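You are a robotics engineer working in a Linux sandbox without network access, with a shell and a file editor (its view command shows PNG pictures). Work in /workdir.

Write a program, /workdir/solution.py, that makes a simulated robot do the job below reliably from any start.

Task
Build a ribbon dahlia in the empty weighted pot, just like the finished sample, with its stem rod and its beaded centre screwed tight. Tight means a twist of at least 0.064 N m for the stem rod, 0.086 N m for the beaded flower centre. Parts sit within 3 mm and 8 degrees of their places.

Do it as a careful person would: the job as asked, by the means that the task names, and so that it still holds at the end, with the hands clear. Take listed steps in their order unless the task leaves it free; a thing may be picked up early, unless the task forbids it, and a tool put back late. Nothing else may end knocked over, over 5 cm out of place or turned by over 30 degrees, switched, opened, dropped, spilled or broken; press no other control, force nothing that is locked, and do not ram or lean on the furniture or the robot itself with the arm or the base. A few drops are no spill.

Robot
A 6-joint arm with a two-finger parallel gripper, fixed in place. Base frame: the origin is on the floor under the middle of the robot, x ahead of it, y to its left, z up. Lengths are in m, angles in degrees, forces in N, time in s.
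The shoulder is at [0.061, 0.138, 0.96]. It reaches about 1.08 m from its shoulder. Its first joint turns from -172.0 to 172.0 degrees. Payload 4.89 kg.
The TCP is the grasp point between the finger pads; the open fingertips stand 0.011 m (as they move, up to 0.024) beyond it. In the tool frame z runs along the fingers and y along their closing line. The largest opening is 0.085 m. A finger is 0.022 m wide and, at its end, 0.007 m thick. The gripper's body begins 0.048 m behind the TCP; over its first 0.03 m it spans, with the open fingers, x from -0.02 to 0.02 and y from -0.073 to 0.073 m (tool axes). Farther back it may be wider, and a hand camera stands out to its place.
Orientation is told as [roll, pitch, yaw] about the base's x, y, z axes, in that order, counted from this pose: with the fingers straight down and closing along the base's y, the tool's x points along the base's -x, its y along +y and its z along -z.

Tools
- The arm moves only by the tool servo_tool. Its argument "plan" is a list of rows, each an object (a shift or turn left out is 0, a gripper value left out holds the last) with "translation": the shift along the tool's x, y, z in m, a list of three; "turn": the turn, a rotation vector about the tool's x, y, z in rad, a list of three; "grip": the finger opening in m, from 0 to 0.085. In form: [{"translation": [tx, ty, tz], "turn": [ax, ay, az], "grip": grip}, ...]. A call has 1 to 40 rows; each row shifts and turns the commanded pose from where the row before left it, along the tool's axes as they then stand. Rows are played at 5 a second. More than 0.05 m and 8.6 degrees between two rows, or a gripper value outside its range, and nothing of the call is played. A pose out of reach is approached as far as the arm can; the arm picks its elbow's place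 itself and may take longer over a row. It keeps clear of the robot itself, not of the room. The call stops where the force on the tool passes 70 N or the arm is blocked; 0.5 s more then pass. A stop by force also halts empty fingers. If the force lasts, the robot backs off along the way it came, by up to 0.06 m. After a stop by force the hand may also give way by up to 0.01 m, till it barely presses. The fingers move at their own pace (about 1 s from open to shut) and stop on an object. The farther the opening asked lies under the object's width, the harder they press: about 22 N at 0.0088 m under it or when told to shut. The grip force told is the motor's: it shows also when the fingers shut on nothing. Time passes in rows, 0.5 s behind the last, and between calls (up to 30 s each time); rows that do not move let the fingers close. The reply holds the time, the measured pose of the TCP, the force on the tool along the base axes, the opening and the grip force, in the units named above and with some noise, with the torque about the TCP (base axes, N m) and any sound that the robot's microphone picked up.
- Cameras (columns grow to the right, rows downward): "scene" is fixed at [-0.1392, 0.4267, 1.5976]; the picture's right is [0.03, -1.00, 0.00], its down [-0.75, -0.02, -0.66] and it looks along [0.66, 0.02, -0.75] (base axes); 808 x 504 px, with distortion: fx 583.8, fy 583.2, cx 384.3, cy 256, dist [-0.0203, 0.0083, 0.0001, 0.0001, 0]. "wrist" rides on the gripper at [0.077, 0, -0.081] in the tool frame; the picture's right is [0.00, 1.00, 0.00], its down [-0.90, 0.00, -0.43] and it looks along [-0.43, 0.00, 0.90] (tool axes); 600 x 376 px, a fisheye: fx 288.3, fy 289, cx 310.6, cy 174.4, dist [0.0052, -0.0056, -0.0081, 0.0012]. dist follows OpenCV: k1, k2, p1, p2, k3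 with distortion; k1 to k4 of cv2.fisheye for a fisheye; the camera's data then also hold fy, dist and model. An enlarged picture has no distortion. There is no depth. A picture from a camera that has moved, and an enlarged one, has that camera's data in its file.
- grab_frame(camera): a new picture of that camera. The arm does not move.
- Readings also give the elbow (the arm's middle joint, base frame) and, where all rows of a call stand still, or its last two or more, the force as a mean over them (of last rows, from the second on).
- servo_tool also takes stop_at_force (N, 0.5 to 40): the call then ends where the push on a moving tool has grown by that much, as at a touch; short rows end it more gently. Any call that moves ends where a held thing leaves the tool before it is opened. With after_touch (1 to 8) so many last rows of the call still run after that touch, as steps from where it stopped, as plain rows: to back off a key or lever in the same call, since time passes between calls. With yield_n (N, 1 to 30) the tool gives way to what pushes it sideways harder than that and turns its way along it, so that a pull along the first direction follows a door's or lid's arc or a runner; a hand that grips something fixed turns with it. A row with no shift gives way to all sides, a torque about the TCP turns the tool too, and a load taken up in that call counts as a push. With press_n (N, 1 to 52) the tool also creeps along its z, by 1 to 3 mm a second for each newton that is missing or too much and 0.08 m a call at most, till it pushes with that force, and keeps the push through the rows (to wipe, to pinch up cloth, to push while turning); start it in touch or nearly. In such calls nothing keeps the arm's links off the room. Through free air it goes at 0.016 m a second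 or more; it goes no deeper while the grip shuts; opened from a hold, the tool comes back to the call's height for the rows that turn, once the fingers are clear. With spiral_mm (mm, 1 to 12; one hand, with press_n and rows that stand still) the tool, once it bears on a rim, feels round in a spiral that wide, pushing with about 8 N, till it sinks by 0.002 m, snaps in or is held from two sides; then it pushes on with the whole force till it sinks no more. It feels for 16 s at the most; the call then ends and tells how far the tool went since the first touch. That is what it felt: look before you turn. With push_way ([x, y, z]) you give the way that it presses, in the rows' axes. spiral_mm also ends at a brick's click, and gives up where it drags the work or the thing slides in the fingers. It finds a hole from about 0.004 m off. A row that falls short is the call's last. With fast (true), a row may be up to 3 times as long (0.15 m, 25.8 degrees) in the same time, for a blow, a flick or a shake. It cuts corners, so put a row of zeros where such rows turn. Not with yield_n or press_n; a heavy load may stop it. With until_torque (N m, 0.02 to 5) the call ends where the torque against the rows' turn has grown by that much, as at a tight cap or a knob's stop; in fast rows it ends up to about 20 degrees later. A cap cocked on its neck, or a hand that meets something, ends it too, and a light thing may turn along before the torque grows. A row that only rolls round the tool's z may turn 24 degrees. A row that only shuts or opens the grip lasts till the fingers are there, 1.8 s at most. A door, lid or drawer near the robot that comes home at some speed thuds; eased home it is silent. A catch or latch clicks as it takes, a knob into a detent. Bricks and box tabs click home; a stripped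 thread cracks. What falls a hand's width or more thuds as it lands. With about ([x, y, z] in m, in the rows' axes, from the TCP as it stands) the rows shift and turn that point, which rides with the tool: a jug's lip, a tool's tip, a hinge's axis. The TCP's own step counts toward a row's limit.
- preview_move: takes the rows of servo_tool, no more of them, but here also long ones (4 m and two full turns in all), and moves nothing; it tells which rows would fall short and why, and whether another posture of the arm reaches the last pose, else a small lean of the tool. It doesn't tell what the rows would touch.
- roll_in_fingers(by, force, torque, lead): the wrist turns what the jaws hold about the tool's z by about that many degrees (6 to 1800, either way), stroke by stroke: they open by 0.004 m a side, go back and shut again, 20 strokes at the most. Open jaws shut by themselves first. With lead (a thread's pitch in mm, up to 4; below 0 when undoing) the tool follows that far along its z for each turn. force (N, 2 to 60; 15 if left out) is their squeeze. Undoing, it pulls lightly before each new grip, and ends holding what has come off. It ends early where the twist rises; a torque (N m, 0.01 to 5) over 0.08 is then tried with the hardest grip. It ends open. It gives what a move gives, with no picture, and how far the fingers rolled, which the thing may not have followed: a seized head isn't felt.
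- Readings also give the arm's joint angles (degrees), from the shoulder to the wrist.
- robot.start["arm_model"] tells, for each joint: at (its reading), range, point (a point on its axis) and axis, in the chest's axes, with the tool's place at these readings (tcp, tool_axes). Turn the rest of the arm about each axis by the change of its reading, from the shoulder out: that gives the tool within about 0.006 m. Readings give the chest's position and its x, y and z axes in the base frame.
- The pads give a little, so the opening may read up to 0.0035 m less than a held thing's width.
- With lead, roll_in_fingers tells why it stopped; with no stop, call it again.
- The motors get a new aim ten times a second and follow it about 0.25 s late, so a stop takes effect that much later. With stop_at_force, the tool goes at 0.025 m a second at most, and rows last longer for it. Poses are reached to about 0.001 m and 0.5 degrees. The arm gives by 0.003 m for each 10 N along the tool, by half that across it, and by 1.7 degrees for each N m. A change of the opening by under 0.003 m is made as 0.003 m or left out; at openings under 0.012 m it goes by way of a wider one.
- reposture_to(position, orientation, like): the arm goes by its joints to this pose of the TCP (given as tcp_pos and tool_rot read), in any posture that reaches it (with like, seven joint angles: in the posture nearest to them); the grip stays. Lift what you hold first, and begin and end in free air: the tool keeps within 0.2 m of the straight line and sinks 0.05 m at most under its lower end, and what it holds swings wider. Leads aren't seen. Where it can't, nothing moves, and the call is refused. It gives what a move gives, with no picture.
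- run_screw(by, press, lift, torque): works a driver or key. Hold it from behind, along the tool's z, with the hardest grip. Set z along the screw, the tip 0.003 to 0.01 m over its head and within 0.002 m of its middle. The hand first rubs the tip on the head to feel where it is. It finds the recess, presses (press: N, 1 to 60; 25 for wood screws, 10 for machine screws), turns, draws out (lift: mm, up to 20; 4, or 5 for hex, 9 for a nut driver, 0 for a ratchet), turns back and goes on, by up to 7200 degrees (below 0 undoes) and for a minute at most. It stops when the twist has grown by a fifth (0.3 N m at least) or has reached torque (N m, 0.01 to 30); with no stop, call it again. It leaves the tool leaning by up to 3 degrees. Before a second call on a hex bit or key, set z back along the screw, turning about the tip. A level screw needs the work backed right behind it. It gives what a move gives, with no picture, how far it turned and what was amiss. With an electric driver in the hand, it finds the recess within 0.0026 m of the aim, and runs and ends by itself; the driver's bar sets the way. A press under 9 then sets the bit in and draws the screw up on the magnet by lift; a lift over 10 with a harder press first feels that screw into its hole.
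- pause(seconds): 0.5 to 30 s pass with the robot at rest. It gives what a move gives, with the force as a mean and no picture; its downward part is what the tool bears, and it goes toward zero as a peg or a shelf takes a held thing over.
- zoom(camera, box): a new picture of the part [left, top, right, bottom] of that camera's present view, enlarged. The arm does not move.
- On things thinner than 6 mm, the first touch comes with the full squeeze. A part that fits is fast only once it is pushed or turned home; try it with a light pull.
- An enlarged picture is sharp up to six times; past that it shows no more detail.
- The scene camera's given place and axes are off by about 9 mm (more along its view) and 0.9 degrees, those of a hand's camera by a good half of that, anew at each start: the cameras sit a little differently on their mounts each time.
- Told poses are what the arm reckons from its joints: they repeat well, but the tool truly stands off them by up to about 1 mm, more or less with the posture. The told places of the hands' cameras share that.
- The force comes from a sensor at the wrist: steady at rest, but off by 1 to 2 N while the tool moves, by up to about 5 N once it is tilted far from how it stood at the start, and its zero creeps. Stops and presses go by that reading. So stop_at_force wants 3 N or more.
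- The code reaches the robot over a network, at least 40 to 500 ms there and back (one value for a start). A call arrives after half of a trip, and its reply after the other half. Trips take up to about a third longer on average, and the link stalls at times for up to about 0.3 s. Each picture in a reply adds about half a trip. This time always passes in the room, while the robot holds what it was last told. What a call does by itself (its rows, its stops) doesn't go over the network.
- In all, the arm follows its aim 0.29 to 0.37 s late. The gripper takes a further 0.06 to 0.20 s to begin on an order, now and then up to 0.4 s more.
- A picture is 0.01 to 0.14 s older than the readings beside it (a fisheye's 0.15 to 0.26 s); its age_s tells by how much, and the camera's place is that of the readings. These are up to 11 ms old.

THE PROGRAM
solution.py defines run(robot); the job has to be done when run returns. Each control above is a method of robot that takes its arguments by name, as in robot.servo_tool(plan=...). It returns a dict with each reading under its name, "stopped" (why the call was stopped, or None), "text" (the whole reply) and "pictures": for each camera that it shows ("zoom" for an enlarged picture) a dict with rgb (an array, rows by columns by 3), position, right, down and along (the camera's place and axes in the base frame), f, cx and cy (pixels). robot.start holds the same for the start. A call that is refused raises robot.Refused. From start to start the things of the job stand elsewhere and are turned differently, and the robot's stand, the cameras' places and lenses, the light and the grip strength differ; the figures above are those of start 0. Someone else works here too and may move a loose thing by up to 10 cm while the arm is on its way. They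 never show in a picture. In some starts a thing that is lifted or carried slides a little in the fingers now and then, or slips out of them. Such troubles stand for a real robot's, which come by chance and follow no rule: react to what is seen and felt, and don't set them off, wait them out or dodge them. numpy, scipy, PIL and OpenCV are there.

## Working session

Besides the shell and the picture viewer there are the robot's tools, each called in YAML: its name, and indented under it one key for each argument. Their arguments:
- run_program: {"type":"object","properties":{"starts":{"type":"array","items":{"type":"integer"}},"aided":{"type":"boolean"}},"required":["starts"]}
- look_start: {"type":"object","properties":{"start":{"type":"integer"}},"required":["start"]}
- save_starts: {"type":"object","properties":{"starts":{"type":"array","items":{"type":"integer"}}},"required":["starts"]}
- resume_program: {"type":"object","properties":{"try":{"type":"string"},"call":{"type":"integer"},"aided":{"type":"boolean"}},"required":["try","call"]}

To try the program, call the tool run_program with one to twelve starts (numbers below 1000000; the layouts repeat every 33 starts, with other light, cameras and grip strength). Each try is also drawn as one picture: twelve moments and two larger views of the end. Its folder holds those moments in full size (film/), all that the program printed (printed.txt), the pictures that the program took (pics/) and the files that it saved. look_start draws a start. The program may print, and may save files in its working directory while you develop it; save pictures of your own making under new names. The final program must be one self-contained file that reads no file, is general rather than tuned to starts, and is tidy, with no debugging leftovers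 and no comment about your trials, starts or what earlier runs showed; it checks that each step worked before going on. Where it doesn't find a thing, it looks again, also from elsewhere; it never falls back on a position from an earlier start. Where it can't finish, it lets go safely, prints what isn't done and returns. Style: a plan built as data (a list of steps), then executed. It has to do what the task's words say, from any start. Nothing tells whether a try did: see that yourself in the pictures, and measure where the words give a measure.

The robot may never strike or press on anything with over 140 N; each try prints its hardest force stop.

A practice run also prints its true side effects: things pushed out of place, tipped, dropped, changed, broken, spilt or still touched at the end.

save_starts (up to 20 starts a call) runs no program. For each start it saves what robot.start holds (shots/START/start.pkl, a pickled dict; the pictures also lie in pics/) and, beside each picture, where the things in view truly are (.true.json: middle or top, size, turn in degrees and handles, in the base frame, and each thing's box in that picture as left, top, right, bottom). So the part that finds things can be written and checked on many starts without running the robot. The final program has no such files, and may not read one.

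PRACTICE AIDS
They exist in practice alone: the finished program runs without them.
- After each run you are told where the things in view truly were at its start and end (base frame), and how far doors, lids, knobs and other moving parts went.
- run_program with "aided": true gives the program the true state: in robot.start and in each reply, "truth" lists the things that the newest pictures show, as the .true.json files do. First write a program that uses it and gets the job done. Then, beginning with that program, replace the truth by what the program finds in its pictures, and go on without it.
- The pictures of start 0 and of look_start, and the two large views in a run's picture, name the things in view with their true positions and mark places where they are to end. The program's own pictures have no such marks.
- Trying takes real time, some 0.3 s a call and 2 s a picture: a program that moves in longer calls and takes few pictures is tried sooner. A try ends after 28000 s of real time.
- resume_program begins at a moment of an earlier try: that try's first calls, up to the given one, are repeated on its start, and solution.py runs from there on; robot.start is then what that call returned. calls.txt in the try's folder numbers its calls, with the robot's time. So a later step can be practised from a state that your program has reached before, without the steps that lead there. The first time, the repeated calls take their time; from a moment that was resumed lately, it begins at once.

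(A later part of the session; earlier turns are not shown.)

run_program:
  starts: [199,203,205,207,213,217,220,223,226,228]
  aided: true

```text
start 199: the program ran to its end; ended at 1595 s after 969 calls; force stops 0; side effects: none; picture: runs/024_start199/film.png
truly, at the start (base frame, m): weighted pot middle [0.71, 0.586, 0.786], turned -41.0 degrees; stem sleeve middle [0.712, 0.412, 0.789], turned -45.0 degrees; leaf collar middle [0.804, 0.306, 0.785], turned -45.0 degrees; stem sleeve middle [0.748, 0.377, 0.789], turned -45.0 degrees; leaf collar middle [0.88, 0.298, 0.785], turned -45.0 degrees; calyx middle [0.47, 0.657, 0.785], turned 175.0 degrees; largest petal ring middle [0.449, 0.811, 0.785], turned -42.0 degrees; large petal ring middle [0.589, 0.731, 0.787], turned -112.0 degrees; medium petal ring middle [0.798, 0.461, 0.789], turned -45.0 degrees; small petal ring middle [0.889, 0.385, 0.79], turned -45.0 degrees; smallest petal ring middle [0.378, 0.697, 0.776], turned -167.0 degrees; stem rod middle [0.971, 0.318, 0.862], turned -45.0 degrees; beaded flower centre middle [0.883, 0.229, 0.792], turned -45.0 degrees
truly, at the end (base frame, m): weighted pot middle [0.713, 0.588, 0.786], turned -44.0 degrees; leaf collar middle [0.713, 0.588, 0.891], turned -152.0 degrees; stem sleeve middle [0.713, 0.588, 0.837], turned -42.0 degrees; leaf collar middle [0.713, 0.588, 0.855], turned -53.0 degrees; largest petal ring middle [0.713, 0.588, 0.92], turned -77.0 degrees; large petal ring middle [0.713, 0.588, 0.935], turned -141.0 degrees; medium petal ring middle [0.713, 0.587, 0.95], turned -82.0 degrees; small petal ring middle [0.713, 0.588, 0.965], turned -44.0 degrees; smallest petal ring middle [0.713, 0.589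, 0.977], turned 71.0 degrees; stem rod middle [0.713, 0.588, 0.896], turned 54.0 degrees; beaded flower centre middle [0.713, 0.588, 0.993], turned -58.0 degrees; stem parts board middle [0.84, 0.363, 0.769], turned -45.0 degrees
c359 slide the leaf collar on the rod: the leaf collar sticks on the rod
c662 set the beaded centre on the rod: the arm cannot hold the beaded centre over the pot in this grip
c969 The dahlia is built.

start 203: the program ran to its end; ended at 1175 s after 701 calls; force stops 0; side effects: none; picture: runs/024_start203/film.png
truly, at the start (base frame, m): weighted pot middle [0.662, 0.663, 0.786], turned -50.0 degrees; stem sleeve middle [0.663, 0.469, 0.789], turned -43.0 degrees; leaf collar middle [0.759, 0.366, 0.785], turned -43.0 degrees; stem sleeve middle [0.7, 0.435, 0.789], turned -43.0 degrees; leaf collar middle [0.836, 0.361, 0.785], turned -43.0 degrees; calyx middle [0.493, 0.639, 0.785], turned 45.0 degrees; largest petal ring middle [0.359, 0.914, 0.785], turned 21.0 degrees; large petal ring middle [0.556, 0.757, 0.787], turned 29.0 degrees; medium petal ring middle [0.747, 0.521, 0.789], turned -43.0 degrees; small petal ring middle [0.841, 0.448, 0.79], turned -43.0 degrees; smallest petal ring middle [0.4, 0.69, 0.789], turned 150.0 degrees; stem rod middle [0.925, 0.385, 0.862], turned -43.0 degrees; beaded flower centre middle [0.841, 0.293, 0.792], turned -43.0 degrees; stem parts board middle [0.793, 0.425, 0.769], turned -43.0 degrees
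truly, at the end (base frame, m): weighted pot middle [0.666, 0.662, 0.786], turned -54.0 degrees; stem sleeve middle [0.666, 0.662, 0.873], turned -168.0 degrees; leaf collar middle [0.666, 0.662, 0.855], turned -169.0 degrees; stem sleeve middle [0.666, 0.662, 0.837], turned -32.0 degrees; leaf collar middle [0.666, 0.662, 0.891], turned 78.0 degrees; calyx middle [0.666, 0.662, 0.905], turned -142.0 degrees; largest petal ring middle [0.666, 0.662, 0.919], turned -5.0 degrees; large petal ring middle [0.666, 0.662, 0.935], turned 20.0 degrees; medium petal ring middle [0.747, 0.521, 0.789], turned -43.0 degrees; small petal ring middle [0.841, 0.448, 0.79], turned -43.0 degrees; smallest petal ring middle [0.4, 0.69, 0.789], turned 150.0 degrees; stem rod middle [0.666, 0.662, 0.896], turned 47.0 degrees; beaded flower centre middle [0.841, 0.293, 0.792], turned -43.0 degrees; stem parts board middle [0.793, 0.425, 0.769], turned -43.0 degrees; finished dahlia middle [0.858, 0.701, 0.884], turned -42.0 degrees; ribbon offcut middle [0.936, 0.585, 0.761], its own corners [[0.918, 0.581, 0.762], [0.936, 0.571, 0.762], [0.949, 0.592, 0.761], [0.942, 0.596, 0.761]], 100% lying open
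c308 !! [308 t556]  ['heard: thud'] [0.6631, 0.6601, 0.9405] [-0.1, 0.0, 0.2] 0.022
c504 slide the calyx on the rod: the calyx is no longer where it was
c672 slide the medium petal ring on the rod: the fingers cannot get at the medium petal ring
c679 slide the medium petal ring on the rod: the fingers cannot get at the medium petal ring
c686 slide the medium petal ring on the rod: the fingers cannot get at the medium petal ring
c693 slide the medium petal ring on the rod: the fingers cannot get at the medium petal ring
c700 slide the medium petal ring on the rod: the fingers cannot get at the medium petal ring
c701 Not done: slide the medium petal ring on the rod; slide the small petal ring on the rod; slide the smallest petal ring on the rod; set the b

start 205: the program ran to its end; ended at 1470 s after 829 calls; force stops 0; side effects: none; picture: runs/024_start205/film.png
truly, at the start (base frame, m): weighted pot middle [0.618, 0.687, 0.786], turned -46.0 degrees; stem sleeve middle [0.646, 0.514, 0.789], turned -46.0 degrees; leaf collar middle [0.735, 0.405, 0.785], turned -46.0 degrees; stem sleeve middle [0.681, 0.478, 0.789], turned -46.0 degrees; leaf collar middle [0.811, 0.395, 0.785], turned -46.0 degrees; calyx middle [0.34, 0.755, 0.785], turned 90.0 degrees; largest petal ring middle [0.327, 0.933, 0.785], turned -130.0 degrees; large petal ring middle [0.47, 0.797, 0.787], turned -42.0 degrees; medium petal ring middle [0.733, 0.561, 0.789], turned -46.0 degrees; small petal ring middle [0.822, 0.482, 0.79], turned -46.0 degrees; smallest petal ring middle [0.241, 0.815, 0.777], turned 178.0 degrees; stem rod middle [0.902, 0.413, 0.862], turned -46.0 degrees; beaded flower centre middle [0.812, 0.327, 0.792], turned -46.0 degrees
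truly, at the end (base frame, m): weighted pot middle [0.615, 0.685, 0.786], turned -51.0 degrees; leaf collar middle [0.616, 0.685, 0.855], turned 124.0 degrees; stem sleeve middle [0.615, 0.685, 0.837], turned -35.0 degrees; leaf collar middle [0.616, 0.685, 0.891], turned 13.0 degrees; largest petal ring middle [0.616, 0.685, 0.92], turned -163.0 degrees; large petal ring middle [0.616, 0.685, 0.935], turned -53.0 degrees; medium petal ring middle [0.616, 0.684, 0.95], turned -59.0 degrees; small petal ring middle [0.616, 0.685, 0.965], turned -31.0 degrees; smallest petal ring middle [0.616, 0.686, 0.977], turned 73.0 degrees; stem rod middle [0.615, 0.685, 0.896], turned 44.0 degrees; beaded flower centre middle [0.615, 0.685, 0.993], turned 4.0 degrees; stem parts board middle [0.772, 0.462, 0.769], turned -46.0 degrees
c829 The dahlia is built.

start 207: the program ran to its end; ended at 164 s after 106 calls; force stops 0; side effects: none; picture: runs/024_start207/film.png
truly, at the start (base frame, m): weighted pot middle [0.666, 0.648, 0.786], turned -47.0 degrees; stem sleeve middle [0.676, 0.501, 0.789], turned -47.0 degrees; leaf collar middle [0.764, 0.391, 0.785], turned -47.0 degrees; stem sleeve middle [0.711, 0.465, 0.789], turned -47.0 degrees; leaf collar middle [0.84, 0.38, 0.785], turned -47.0 degrees; calyx middle [0.484, 0.671, 0.785], turned -115.0 degrees; largest petal ring middle [0.31, 0.874, 0.785], turned -134.0 degrees; large petal ring middle [0.493, 0.834, 0.787], turned 29.0 degrees; medium petal ring middle [0.764, 0.547, 0.789], turned -47.0 degrees; small petal ring middle [0.852, 0.467, 0.79], turned -47.0 degrees; smallest petal ring middle [0.432, 0.734, 0.789], turned 61.0 degrees; stem rod middle [0.931, 0.397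, 0.862], turned -47.0 degrees; beaded flower centre middle [0.84, 0.312, 0.792], turned -47.0 degrees
truly, at the end (base frame, m): weighted pot middle [0.666, 0.648, 0.786], turned -47.0 degrees; stem sleeve middle [0.676, 0.501, 0.789], turned -47.0 degrees; leaf collar middle [0.764, 0.391, 0.785], turned -47.0 degrees; stem sleeve middle [0.711, 0.465, 0.789], turned -47.0 degrees; leaf collar middle [0.84, 0.38, 0.785], turned -47.0 degrees; calyx middle [0.484, 0.671, 0.785], turned -115.0 degrees; largest petal ring middle [0.31, 0.874, 0.785], turned -134.0 degrees; large petal ring middle [0.493, 0.834, 0.787], turned 29.0 degrees; medium petal ring middle [0.764, 0.547, 0.789], turned -47.0 degrees; small petal ring middle [0.852, 0.467, 0.79], turned -47.0 degrees; smallest petal ring middle [0.432, 0.734, 0.789], turned 61.0 degrees; stem rod middle [0.931, 0.397, 0.862], turned -47.0 degrees; beaded flower centre middle [0.84, 0.312, 0.792], turned -47.0 degrees; finished dahlia middle [0.849, 0.669, 0.884], turned -37.0 degrees; stem parts board middle [0.802, 0.447, 0.769], turned -47.0 degrees; ribbon petal middle [0.752, 0.91, 0.762], its own corners [[0.743, 0.917, 0.761], [0.75, 0.9, 0.762], [0.76, 0.906, 0.761], [0.754, 0.92, 0.761]], 100% lying open
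c15 find the empty pot: the pot is not where it was seen
c33 find the empty pot: the pot is not where it was seen
c57 find the empty pot: the pot is not where it was seen
c81 find the empty pot: the pot is not where it was seen
c105 find the empty pot: the pot is not where it was seen
c106 Not done: find the empty pot; stand the stem rod in the pot; screw the stem rod down; tighten the stem rod; slide the stem sleeve on the rod

start 213: the program ran to its end; ended at 1146 s after 734 calls; force stops 0; side effects: none; picture: runs/024_start213/film.png
truly, at the start (base frame, m): weighted pot middle [0.579, 0.664, 0.786], turned -50.0 degrees; stem sleeve middle [0.608, 0.503, 0.789], turned -44.0 degrees; leaf collar middle [0.7, 0.397, 0.785], turned -44.0 degrees; stem sleeve middle [0.644, 0.468, 0.789], turned -44.0 degrees; leaf collar middle [0.777, 0.39, 0.785], turned -44.0 degrees; calyx middle [0.41, 0.641, 0.785], turned 57.0 degrees; largest petal ring middle [0.266, 0.923, 0.782], turned -106.0 degrees; large petal ring middle [0.46, 0.761, 0.787], turned -41.0 degrees; medium petal ring middle [0.693, 0.552, 0.789], turned -44.0 degrees; small petal ring middle [0.785, 0.477, 0.79], turned -44.0 degrees; smallest petal ring middle [0.317, 0.736, 0.789], turned -44.0 degrees; stem rod middle [0.867, 0.411, 0.862], turned -44.0 degrees; beaded flower centre middle [0.78, 0.321, 0.792], turned -44.0 degrees; stem parts board middle [0.736, 0.455, 0.769], turned -44.0 degrees
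truly, at the end (base frame, m): weighted pot middle [0.574, 0.666, 0.786], turned -61.0 degrees; stem sleeve middle [0.574, 0.665, 0.837], turned -77.0 degrees; leaf collar middle [0.574, 0.666, 0.855], turned -42.0 degrees; leaf collar middle [0.574, 0.666, 0.891], turned 49.0 degrees; largest petal ring middle [0.574, 0.666, 0.92], turned 128.0 degrees; large petal ring middle [0.574, 0.666, 0.935], turned -120.0 degrees; medium petal ring middle [0.574, 0.664, 0.95], turned -88.0 degrees; small petal ring middle [0.574, 0.666, 0.965], turned -82.0 degrees; smallest petal ring middle [0.573, 0.665, 0.977], turned -108.0 degrees; stem rod middle [0.574, 0.666, 0.896], turned 90.0 degrees; beaded flower centre middle [0.574, 0.666, 0.993], turned 6.0 degrees; stem parts board middle [0.736, 0.455, 0.769], turned -44.0 degrees
c254 slide the stem sleeve on the rod: the stem sleeve sticks on the rod
c273 slide the stem sleeve on the rod: the stem sleeve sticks on the rod
c734 The dahlia is built.

start 217: the program ran to its end; ended at 1395 s after 737 calls; force stops 1, the hardest at 70 N; side effects: none; picture: runs/024_start217/film.png
truly, at the start (base frame, m): weighted pot middle [0.577, 0.644, 0.786], turned -40.0 degrees; stem sleeve middle [0.581, 0.441, 0.789], turned -50.0 degrees; leaf collar middle [0.662, 0.327, 0.785], turned -50.0 degrees; stem sleeve middle [0.613, 0.403, 0.789], turned -50.0 degrees; leaf collar middle [0.738, 0.312, 0.785], turned -50.0 degrees; calyx middle [0.343, 0.581, 0.77], turned 61.0 degrees; largest petal ring middle [0.177, 0.826, 0.785], turned 42.0 degrees; large petal ring middle [0.411, 0.747, 0.787], turned 103.0 degrees; medium petal ring middle [0.671, 0.482, 0.789], turned -50.0 degrees;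 small petal ring middle [0.754, 0.398, 0.79], turned -50.0 degrees; smallest petal ring middle [0.257, 0.667, 0.778], turned 161.0 degrees; stem rod middle [0.829, 0.324, 0.862], turned -50.0 degrees; beaded flower centre middle [0.734, 0.243, 0.792], turned -50.0 degrees
truly, at the end (base frame, m): weighted pot middle [0.575, 0.645, 0.786], turned -44.0 degrees; leaf collar middle [0.575, 0.645, 0.891], turned 66.0 degrees; leaf collar middle [0.575, 0.645, 0.855], turned -29.0 degrees; largest petal ring middle [0.576, 0.645, 0.92], turned -111.0 degrees; large petal ring middle [0.575, 0.645, 0.935], turned 69.0 degrees; medium petal ring middle [0.576, 0.644, 0.95], turned -57.0 degrees; small petal ring middle [0.575, 0.645, 0.965], turned -46.0 degrees; smallest petal ring middle [0.575, 0.646, 0.977], turned 84.0 degrees; stem rod middle [0.575, 0.645, 0.896], turned 116.0 degrees; beaded flower centre middle [0.575, 0.645, 0.993], turned 80.0 degrees; stem parts board middle [0.703, 0.381, 0.769], turned -50.0 degrees
c348 slide the calyx on the rod: the fingers cannot get at the calyx
c431 !! [431 t815] stopped in row 1: the force on the tool passed its limit at 70 N (the readings are from after the stop); the c [] [0.1762, 0.8
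c431 slide the largest petal ring on the rod: the arm did not get there (stopped in row 1: the force on the tool passed its limit at 70 N (the re
c737 The dahlia is built.

start 220: the program ran to its end; ended at 1752 s after 967 calls; force stops 0; side effects: none; picture: runs/024_start220/film.png
truly, at the start (base frame, m): weighted pot middle [0.612, 0.698, 0.786], turned -36.0 degrees; stem sleeve middle [0.625, 0.533, 0.789], turned -43.0 degrees; leaf collar middle [0.719, 0.428, 0.785], turned -43.0 degrees; stem sleeve middle [0.661, 0.498, 0.789], turned -43.0 degrees; leaf collar middle [0.796, 0.422, 0.785], turned -43.0 degrees; calyx middle [0.358, 0.712, 0.785], turned -2.0 degrees; largest petal ring middle [0.243, 0.868, 0.785], turned -47.0 degrees; large petal ring middle [0.443, 0.791, 0.787], turned -46.0 degrees; medium petal ring middle [0.709, 0.583, 0.789], turned -43.0 degrees; small petal ring middle [0.802, 0.509, 0.79], turned -43.0 degrees; smallest petal ring middle [0.362, 0.908, 0.789], turned 33.0 degrees; stem rod middle [0.886, 0.444, 0.862], turned -43.0 degrees; beaded flower centre middle [0.8, 0.353, 0.792], turned -43.0 degrees
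truly, at the end (base frame, m): weighted pot middle [0.614, 0.696, 0.786], turned -39.0 degrees; stem sleeve middle [0.614, 0.696, 0.837], turned -119.0 degrees; leaf collar middle [0.614, 0.696, 0.855], turned 178.0 degrees; leaf collar middle [0.614, 0.696, 0.891], turned 90.0 degrees; largest petal ring middle [0.614, 0.697, 0.92], turned -76.0 degrees; large petal ring middle [0.614, 0.696, 0.935], turned -60.0 degrees; medium petal ring middle [0.615, 0.695, 0.95], turned -35.0 degrees; small petal ring middle [0.614, 0.696, 0.965], turned -27.0 degrees; smallest petal ring middle [0.615, 0.696, 0.977], turned 9.0 degrees; stem rod middle [0.614, 0.696, 0.896], turned 47.0 degrees; beaded flower centre middle [0.614, 0.696, 0.993], turned 23.0 degrees; stem parts board middle [0.754, 0.487, 0.769], turned -43.0 degrees
c278 slide the stem sleeve on the rod: the stem sleeve is no longer where it was
c967 The dahlia is built.

start 223: the program ran to its end; ended at 924 s after 551 calls; force stops 0; side effects: none; picture: runs/024_start223/film.png
truly, at the start (base frame, m): weighted pot middle [0.703, 0.623, 0.786], turned -41.0 degrees; stem sleeve middle [0.694, 0.431, 0.789], turned -43.0 degrees; leaf collar middle [0.789, 0.328, 0.785], turned -43.0 degrees; stem sleeve middle [0.731, 0.397, 0.789], turned -43.0 degrees; leaf collar middle [0.866, 0.322, 0.785], turned -43.0 degrees; calyx middle [0.516, 0.612, 0.785], turned -177.0 degrees; largest petal ring middle [0.336, 0.84, 0.785], turned 110.0 degrees; large petal ring middle [0.577, 0.711, 0.787], turned -135.0 degrees; medium petal ring middle [0.778, 0.483, 0.789], turned -43.0 degrees; small petal ring middle [0.872, 0.409, 0.79], turned -43.0 degrees; smallest petal ring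 middle [0.408, 0.683, 0.789], turned -128.0 degrees; stem rod middle [0.955, 0.345, 0.862], turned -43.0 degrees; beaded flower centre middle [0.87, 0.254, 0.792], turned -43.0 degrees; stem parts board middle [0.823, 0.386, 0.769], turned -43.0 degrees
truly, at the end (base frame, m): weighted pot middle [0.706, 0.623, 0.786], turned -44.0 degrees; stem sleeve middle [0.706, 0.623, 0.873], turned -159.0 degrees; leaf collar middle [0.706, 0.622, 0.855], turned -23.0 degrees; stem sleeve middle [0.706, 0.623, 0.837], turned -28.0 degrees; leaf collar middle [0.706, 0.623, 0.891], turned -114.0 degrees; calyx middle [0.706, 0.623, 0.905], turned 58.0 degrees; largest petal ring middle [0.706, 0.623, 0.919], turned 84.0 degrees; large petal ring middle [0.705, 0.623, 0.935], turned -147.0 degrees; medium petal ring middle [0.778, 0.483, 0.789], turned -43.0 degrees; small petal ring middle [0.872, 0.409, 0.79], turned -43.0 degrees; smallest petal ring middle [0.408, 0.683, 0.789], turned -128.0 degrees; stem rod middle [0.706, 0.623, 0.896], turned 51.0 degrees; beaded flower centre middle [0.87, 0.254, 0.792], turned -43.0 degrees; stem parts board middle [0.823, 0.386, 0.769], turned -43.0 degrees; finished dahlia middle [0.914, 0.644, 0.884], turned -43.0 degrees; ribbon offcut middle [0.972, 0.55, 0.761], its own corners [[0.954, 0.546, 0.762], [0.971, 0.536, 0.762], [0.985, 0.557, 0.761], [0.978, 0.561, 0.761]], 100% lying open
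c522 slide the medium petal ring on the rod: the fingers cannot get at the medium petal ring
c529 slide the medium petal ring on the rod: the fingers cannot get at the medium petal ring
c536 slide the medium petal ring on the rod: the fingers cannot get at the medium petal ring
c543 slide the medium petal ring on the rod: the fingers cannot get at the medium petal ring
c550 slide the medium petal ring on the rod: the fingers cannot get at the medium petal ring
c551 Not done: slide the medium petal ring on the rod; slide the small petal ring on the rod; slide the smallest petal ring on the rod; set the b

start 226: the program ran to its end; ended at 1355 s after 816 calls; force stops 0; side effects: none; picture: runs/024_start226/film.png
truly, at the start (base frame, m): weighted pot middle [0.611, 0.676, 0.786], turned -39.0 degrees; stem sleeve middle [0.64, 0.532, 0.789], turned -52.0 degrees; leaf collar middle [0.718, 0.415, 0.785], turned -52.0 degrees; stem sleeve middle [0.671, 0.492, 0.789], turned -52.0 degrees; leaf collar middle [0.793, 0.398, 0.785], turned -52.0 degrees; calyx middle [0.453, 0.693, 0.785], turned -42.0 degrees; largest petal ring middle [0.326, 0.932, 0.785], turned 10.0 degrees; large petal ring middle [0.503, 0.799, 0.787], turned -96.0 degrees; medium petal ring middle [0.73, 0.57, 0.789], turned -52.0 degrees; small petal ring middle [0.812, 0.483, 0.79], turned -52.0 degrees; smallest petal ring middle [0.366, 0.712, 0.778], turned 145.0 degrees; stem rod middle [0.885, 0.407, 0.862], turned -52.0 degrees; beaded flower centre middle [0.787, 0.33, 0.792], turned -52.0 degrees; petal board middle [0.415, 0.814, 0.769], turned -42.0 degrees
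truly, at the end (base frame, m): weighted pot middle [0.613, 0.677, 0.786], turned -43.0 degrees; leaf collar middle [0.613, 0.677, 0.855], turned 125.0 degrees; stem sleeve middle [0.613, 0.677, 0.837], turned -38.0 degrees; leaf collar middle [0.613, 0.677, 0.891], turned 38.0 degrees; largest petal ring middle [0.613, 0.677, 0.92], turned -15.0 degrees; large petal ring middle [0.613, 0.677, 0.935], turned -109.0 degrees; medium petal ring middle [0.614, 0.676, 0.95], turned -53.0 degrees; small petal ring middle [0.613, 0.677, 0.965], turned -37.0 degrees; smallest petal ring middle [0.614, 0.678, 0.977], turned 36.0 degrees; stem rod middle [0.613, 0.677, 0.896], turned 49.0 degrees; beaded flower centre middle [0.613, 0.677, 0.993], turned 14.0 degrees; stem parts board middle [0.76, 0.468, 0.769], turned -52.0 degrees
c816 The dahlia is built.

start 228: the program ran to its end; ended at 1105 s after 674 calls; force stops 0; side effects: none; picture: runs/024_start228/film.png
truly, at the start (base frame, m): weighted pot middle [0.536, 0.596, 0.786], turned -45.0 degrees; stem sleeve middle [0.584, 0.436, 0.789], turned -47.0 degrees; leaf collar middle [0.672, 0.326, 0.785], turned -47.0 degrees; stem sleeve middle [0.619, 0.399, 0.789], turned -47.0 degrees; leaf collar middle [0.748, 0.315, 0.785], turned -47.0 degrees; calyx middle [0.372, 0.826, 0.785], turned -123.0 degrees; largest petal ring middle [0.238, 0.847, 0.784], turned 51.0 degrees; large petal ring middle [0.461, 0.716, 0.787], turned 41.0 degrees; medium petal ring middle [0.672, 0.481, 0.789], turned -47.0 degrees; small petal ring middle [0.76, 0.402, 0.79], turned -47.0 degrees; smallest petal ring middle [0.317, 0.65, 0.789], turned -35.0 degrees; stem rod middle [0.839, 0.332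, 0.862], turned -47.0 degrees; beaded flower centre middle [0.748, 0.247, 0.792], turned -47.0 degrees; stem parts board middle [0.71, 0.382, 0.769], turned -47.0 degrees; finished dahlia middle [0.744, 0.651, 0.884], turned -39.0 degrees
truly, at the end (base frame, m): weighted pot middle [0.538, 0.595, 0.786], turned -48.0 degrees; leaf collar middle [0.538, 0.596, 0.855], turned -55.0 degrees; stem sleeve middle [0.538, 0.596, 0.837], turned -36.0 degrees; leaf collar middle [0.538, 0.595, 0.891], turned 20.0 degrees; largest petal ring middle [0.538, 0.595, 0.92], turned -56.0 degrees; large petal ring middle [0.538, 0.595, 0.935], turned 7.0 degrees; medium petal ring middle [0.539, 0.594, 0.95], turned -47.0 degrees; small petal ring middle [0.538, 0.595, 0.965], turned -41.0 degrees; smallest petal ring middle [0.538, 0.594, 0.977], turned -57.0 degrees; stem rod middle [0.538, 0.595, 0.896], turned 116.0 degrees; beaded flower centre middle [0.538, 0.595, 0.993], turned 91.0 degrees
c674 The dahlia is built.
```

```bash
cd /workdir; ls; ls runs | tail -20; wc -l src/*.py; cat dev/brief.sh; cat build.sh
```

```text
build.sh
dev
pics
runs
shots
solution.py
src
start0
view
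018_start17
018_start2
019_start2
020_start2
021_start100
021_start104
021_start107
021_start117
022_start107
023_start104
024_start199
024_start203
024_start205
024_start207
024_start213
024_start217
024_start220
024_start223
024_start226
024_start228
  147 src/a_geometry.py
  141 src/b_arm.py
   74 src/c_camera.py
  208 src/d_outline.py
   84 src/e_colour.py
  124 src/f_travel.py
  110 src/g_parts.py
  208 src/h_bench.py
  132 src/i_hand.py
  407 src/j_job.py
   41 src/k_plan.py
 1676 total
#!/bin/sh
# brief log: steps, troubles, twists, grasp, weak fits
for r in "$@"; do echo "#### $r"; awk '/ su /{ if ($5+0<0.55) print substr($0,1,150); next } /touch/{next} /lifted/{next} {print substr($0,1,260)}' /workdir/runs/$r/log.txt; done
#!/bin/sh
cd /workdir
if [ "$1" = spy ]; then cat src/*.py dev/spy.py > solution.py; else cat src/*.py > solution.py; fi
python -c "import ast,sys; ast.parse(open('solution.py').read())" && wc -l solution.py
```

```bash
cd /workdir; cat src/a_geometry.py src/b_arm.py src/c_camera.py
```

```text
"""Builds a ribbon dahlia in the empty pot, like the finished sample.

The hand camera maps the bench and finds each part by its colour and size. Close
pictures then give the place and the axis of the part's hub, on the bench and again
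in the fingers. The job itself is the list PLAN at the end of this file.
Lengths are in m and angles in degrees.
"""
from contextlib import suppress
from dataclasses import dataclass, replace
from itertools import islice, product

import cv2
import numpy as np
from scipy import ndimage
from scipy.optimize import least_squares
from scipy.spatial.transform import Rotation

UP = np.array([0.0, 0.0, 1.0])
FINGERS_DOWN = np.diag([-1.0, 1.0, -1.0])


class Trouble(Exception):
    """A step did not work; the message says what was seen or felt."""


class PotMoved(Trouble):
    """The pot is not seen where it last stood."""


# --------------------------------------------------------------------------- geometry

def norm(v):
    return np.linalg.norm(v, axis=-1)


def unit(v):
    v = np.asarray(v, float)
    return v / np.maximum(norm(v), 1e-12)[..., None]


def level(v):
    return np.asarray(v, float) * [1.0, 1.0, 0.0]


def bearing_of(v):
    return np.degrees(np.arctan2(v[1], v[0]))


def toward(bearing):
    return np.array([np.cos(np.radians(bearing)), np.sin(np.radians(bearing)), 0.0])


def wrap(angle, period=360.0):
    return (angle + period / 2) % period - period / 2


def angle_between(a, b):
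    return np.degrees(np.arccos(np.clip(unit(a) @ unit(b), -1.0, 1.0)))


def rotation(vector):
    return cv2.Rodrigues(np.array(vector, float))[0]


def turn(axis, angle):
    return rotation(unit(axis) * np.radians(angle))


def swing(a, b):
    """Rotation vector of the shortest turn from direction a to direction b."""
    return unit(np.cross(a, b)) * np.radians(angle_between(a, b))


def across(axis):
    """Two unit vectors at right angles to the axis and to each other."""
    first = unit(np.cross(axis, np.eye(3)[np.argmin(np.abs(axis))]))
    return first, np.cross(axis, first)


def facing(yaw, lean=0.0):
    """Tool axes for fingers that point down and lean toward the bearing yaw."""
    return turn(UP, yaw) @ turn([0, 1, 0], -lean) @ FINGERS_DOWN


@dataclass(frozen=True, eq=False)
class Pose:
    """Place and axes of the tool."""
    p: np.ndarray
    R: np.ndarray

    def to_world(self, local):
        return self.p + np.asarray(local) @ self.R.T

    def to_local(self, world):
        return (np.asarray(world) - self.p) @ self.R

    def shifted(self, shift):
        return Pose(self.p + shift, self.R)

    def backed(self, distance):
        """This pose, drawn back along the fingers."""
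        return self.shifted(-distance * self.R[:, 2])

    def turned(self, point, angle):
        """This pose, turned about the upright line through a point."""
        spin = turn(UP, angle)
        return Pose(point + spin @ (self.p - point), spin @ self.R)


def uprighting(axis, yaw):
    """Tool axes, at about this yaw, that set an axis of the tool frame upright."""
    return facing(yaw) @ rotation(swing(axis, -UP))


def placing(local, world, R):
    """The pose with axes R that brings a point of the tool frame to a place."""
    return Pose(np.asarray(world) - R @ local, R)


def arc(pose, point, angle):
    """Poses along a turn about the upright line through a point."""
    count = max(1, int(np.ceil(abs(angle) / 8.0)))
    return [pose.turned(point, angle * (k + 1) / count) for k in range(count)]


@dataclass(frozen=True, eq=False)
class Placed:
    """Where a round thing is: the middle of its top, and the axis that points out of it."""
    top: np.ndarray
    axis: np.ndarray

    @property
    def tilt(self):
        return angle_between(self.axis, UP)

    def below(self, depth):
        return self.top - depth * self.axis

    def shifted(self, shift):
        return Placed(self.top + shift, self.axis)

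    def seen_from(self, pose):
        return Placed(pose.to_local(self.top), self.axis @ pose.R)

    def carried_to(self, pose):
        return Placed(pose.to_world(self.top), pose.R @ self.axis)


# --------------------------------------------------------------------------- the arm

SHOULDER = np.array([0.06, 0.0, 0.96])
SIDE_OFFSET, WRIST_OFFSET, WRIST_TO_TCP = 0.133, 0.1, 0.242
MAX_STRETCH, MAX_ROLL = 0.806, 160.0
FULL_OPENING, FINGER_HALF_WIDTH, PALM = 0.085, 0.011, 0.048
CAMERA = np.array([0.077, 0.0, -0.081])


def heading(point):
    """Angle of the first joint when the wrist stands over a point."""
    flat = level(point - SHOULDER)
    return bearing_of(flat) - np.degrees(np.arcsin(min(1.0, SIDE_OFFSET / norm(flat))))


def wrist_joints(pose):
    """Middles of the three wrist joints, from the hand inward."""
    last = pose.p - WRIST_TO_TCP * pose.R[:, 2]
    left = toward(heading(last) + 90)
    middle = last - WRIST_OFFSET * unit(np.cross(pose.R[:, 2], left))
    return last, middle, middle - SIDE_OFFSET * left


def lean_and_yaw(pose):
    """The tool's lean as a rotation vector, and its yaw, within half a turn of the arm's."""
    lean = swing(UP, -pose.R[:, 2])
    yaw = bearing_of((rotation(-lean) @ pose.R @ FINGERS_DOWN)[:, 0])
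    arm = heading(pose.p - WRIST_TO_TCP * pose.R[:, 2])
    return lean, arm + wrap(yaw - arm)


def reachable(pose, spare=0.0):
    last, middle, first = wrist_joints(pose)
    outward, hand = unit(last - middle), -pose.R[:, 0]
    return (0.25 < norm(first - SHOULDER) < MAX_STRETCH - spare
            and angle_between(outward, hand) < MAX_ROLL
            and abs(pose.R[:, 2] @ unit(middle - first)) < 0.85)


def fingertip(opening):
    """How far the fingertips stand beyond the TCP at an opening."""
    return float(np.interp(opening, [0.0, 0.03, 0.05, 0.06, 0.07, 0.076, 0.085],
                           [0.024, 0.024, 0.0225, 0.021, 0.018, 0.016, 0.011]))


def line(start, end, step=0.045, angle=8.0):
    """Poses along the straight way from one pose to another, without the first."""
    (lean0, yaw0), (lean1, yaw1) = lean_and_yaw(start), lean_and_yaw(end)
    turning = abs(yaw1 - yaw0) + np.degrees(norm(lean1 - lean0))
    count = max(1, int(np.ceil(max(norm(end.p - start.p) / step, turning / angle))))
    return [Pose(start.p + s * (end.p - start.p),
                 rotation(lean0 + s * (lean1 - lean0)) @ facing(yaw0 + s * (yaw1 - yaw0)))
            for s in np.arange(1, count + 1) / count]


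class Arm:
    """Sends absolute poses as servo rows, and keeps the newest readings."""

    def __init__(self, robot):
        self.robot = robot
        self.read(robot.start)
        self.aim = self.pose
        self.opening = self.width

    def read(self, reply):
        axes = Rotation.from_euler("xyz", reply["tool_rot"], degrees=True).as_matrix()
        self.pose = Pose(np.array(reply["tcp_pos"], float), axes @ FINGERS_DOWN)
        self.wrench = np.array([reply["ft_force"], reply["ft_torque"]], float) @ self.pose.R
        self.width = reply["grip_width"]
        return reply

    def follow(self, steps, touch=None):
        """Plays poses and finger openings in turn. Tells whether a touch of this force ended it."""
        rows = []
        for step in steps:
            if isinstance(step, Pose):
                shift = self.aim.to_local(step.p)
                spin = Rotation.from_matrix(self.aim.R.T @ step.R).as_rotvec()
                rows.append({"translation": shift.round(7).tolist(), "turn": spin.round(7).tolist()})
                self.aim = step
            else:
                self.opening = float(step)
                rows.append({"grip": self.opening})
        limits = {"stop_at_force": touch} if touch else {}
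        for first in range(0, len(rows), 40):
            try:
                reply = self.read(self.robot.servo_tool(plan=rows[first:first + 40], **limits))
            except self.robot.Refused as refusal:
                self.aim = self.pose
                raise Trouble(f"the arm refused a move ({refusal})") from refusal
            if reply["stopped"] or "out of reach" in reply["text"]:
                miss, self.aim = norm(self.aim.p - self.pose.p), self.pose
                if touch and "force" in (reply["stopped"] or ""):
                    return True
                if reply["stopped"] or miss > 0.01 or first + 40 < len(rows):
                    raise Trouble(f"the arm did not get there ({reply['stopped'] or 'out of reach'})")
        return False

    def move(self, pose, step=0.045):
        self.follow(line(self.aim, pose, step))

    def grip(self, opening):
        self.follow([opening])

    def feel(self, count=2):
        """Steadies the force and torque, kept in the tool's axes, by more readings at rest."""
        readings = []
        for _ in range(count):
            self.follow([self.aim])
            readings.append(self.wrench)
        self.wrench = np.mean(readings, axis=0)
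        return self.wrench

    def load_since(self, free, point):
        """The upward push, and the twist about the upright through a point, since a reading."""
        force, torque = (self.wrench - free) @ self.pose.R.T
        return force[2], (torque + np.cross(self.pose.p - point, force))[2]

    def settle(self, pose, point=(0.0, 0.0, 0.0)):
        """Goes to a nearby pose, and corrects until a point of the tool frame is in place."""
        goal = pose.to_world(point)
        self.move(pose, step=0.02)
        for _ in range(3):
            miss = goal - self.pose.to_world(point)
            if np.abs(miss).max() < 0.00062:
                break
            self.aim = self.pose
            askew = angle_between(self.pose.R[:, 2], pose.R[:, 2]) > 0.45
            self.move(pose if askew else self.pose.shifted(miss))

    def probe(self, pose, touch=4.0):
        """Goes slowly to a pose unless something is in the way; returns how far short it ends."""
        way, short = unit(pose.p - self.aim.p), np.inf
        for _ in range(6):
            if not self.follow(line(self.aim, pose, step=0.005), touch):
                return 0.0
            short, before = float((pose.p - self.pose.p) @ way), short
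            if short < 0.001 or short > before - 0.001:
                break
        return max(short, 0.0)

# --------------------------------------------------------------------------- pictures

class View:
    """A picture and its camera. A mount (shift and turn, tool axes) corrects the told camera."""

    def __init__(self, picture, tool=None, mount=None):
        self.picture, self.tool = picture, tool
        self.rgb = picture["rgb"]
        self.eye = np.array(picture["position"], float)
        self.axes = np.stack([picture["right"], picture["down"], picture["along"]], axis=1)
        self.focal = np.array([picture["f"], picture.get("fy", picture["f"])])
        self.middle = np.array([picture["cx"], picture["cy"]])
        if mount is not None:
            self.eye = self.eye + tool.R @ mount[:3]
            self.axes = rotation(tool.R @ mount[3:]) @ self.axes

    def pixels(self, points):
        local = (np.asarray(points) - self.eye) @ self.axes
        flat, depth = local[..., :2], local[..., 2:]
        if self.picture.get("model") == "fisheye":
            radius = np.maximum(norm(flat), 1e-9)[..., None]
            angle = np.arctan2(radius, depth)
            bend = np.polyval([*self.picture["dist"][::-1], 1.0], angle ** 2)
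            flat = flat / radius * angle * bend
        else:
            flat = flat / np.maximum(depth, 1e-6)
        return self.middle + self.focal * flat

    def ray(self, pixel):
        """Direction through a pixel of a picture without distortion."""
        return unit(self.axes @ [*((pixel - self.middle) / self.focal), 1.0])

    def scale(self, point):
        """Pixels per metre at a point."""
        return self.focal[0] / norm(point - self.eye)

    def inside(self, pixels):
        return np.all((pixels >= 1) & (pixels <= np.array(self.rgb.shape[1::-1]) - 2), axis=-1)


def sample(image, pixels):
    return cv2.remap(image, pixels.astype(np.float32), None, cv2.INTER_LINEAR,
                     borderMode=cv2.BORDER_REPLICATE)


class HandCamera:
    """Takes pictures with the wrist camera, corrected by its measured mount."""

    def __init__(self, robot, arm):
        self.robot, self.arm = robot, arm
        self.mount = np.zeros(6)
        self.wide()

    def wide(self):
        reply = self.robot.grab_frame(camera="wrist")
        self.newest = View(reply["pictures"]["wrist"], self.arm.pose, self.mount)
        return self.newest

    def zoom(self, box):
        reply = self.robot.zoom(camera="wrist", box=[float(b) for b in box])
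        return View(reply["pictures"]["zoom"], self.arm.pose, self.mount)

    def close_up(self, points, margin):
        """An enlarged picture that holds the points and a margin round them."""
        points = self.newest.tool.to_world(self.arm.pose.to_local(np.atleast_2d(points)))
        pixels = self.newest.pixels(points)
        size = np.array(self.newest.rgb.shape[1::-1])
        room = np.array([[margin * self.newest.scale(point)] for point in points])
        low, high = (pixels - room).min(axis=0), (pixels + room).max(axis=0)
        half = np.clip((high - low).max() / 2, 45, size[1] / 2)
        middle = np.clip((low + high) / 2, half, size - half)
        return self.zoom([*(middle - half), *(middle + half)])
```

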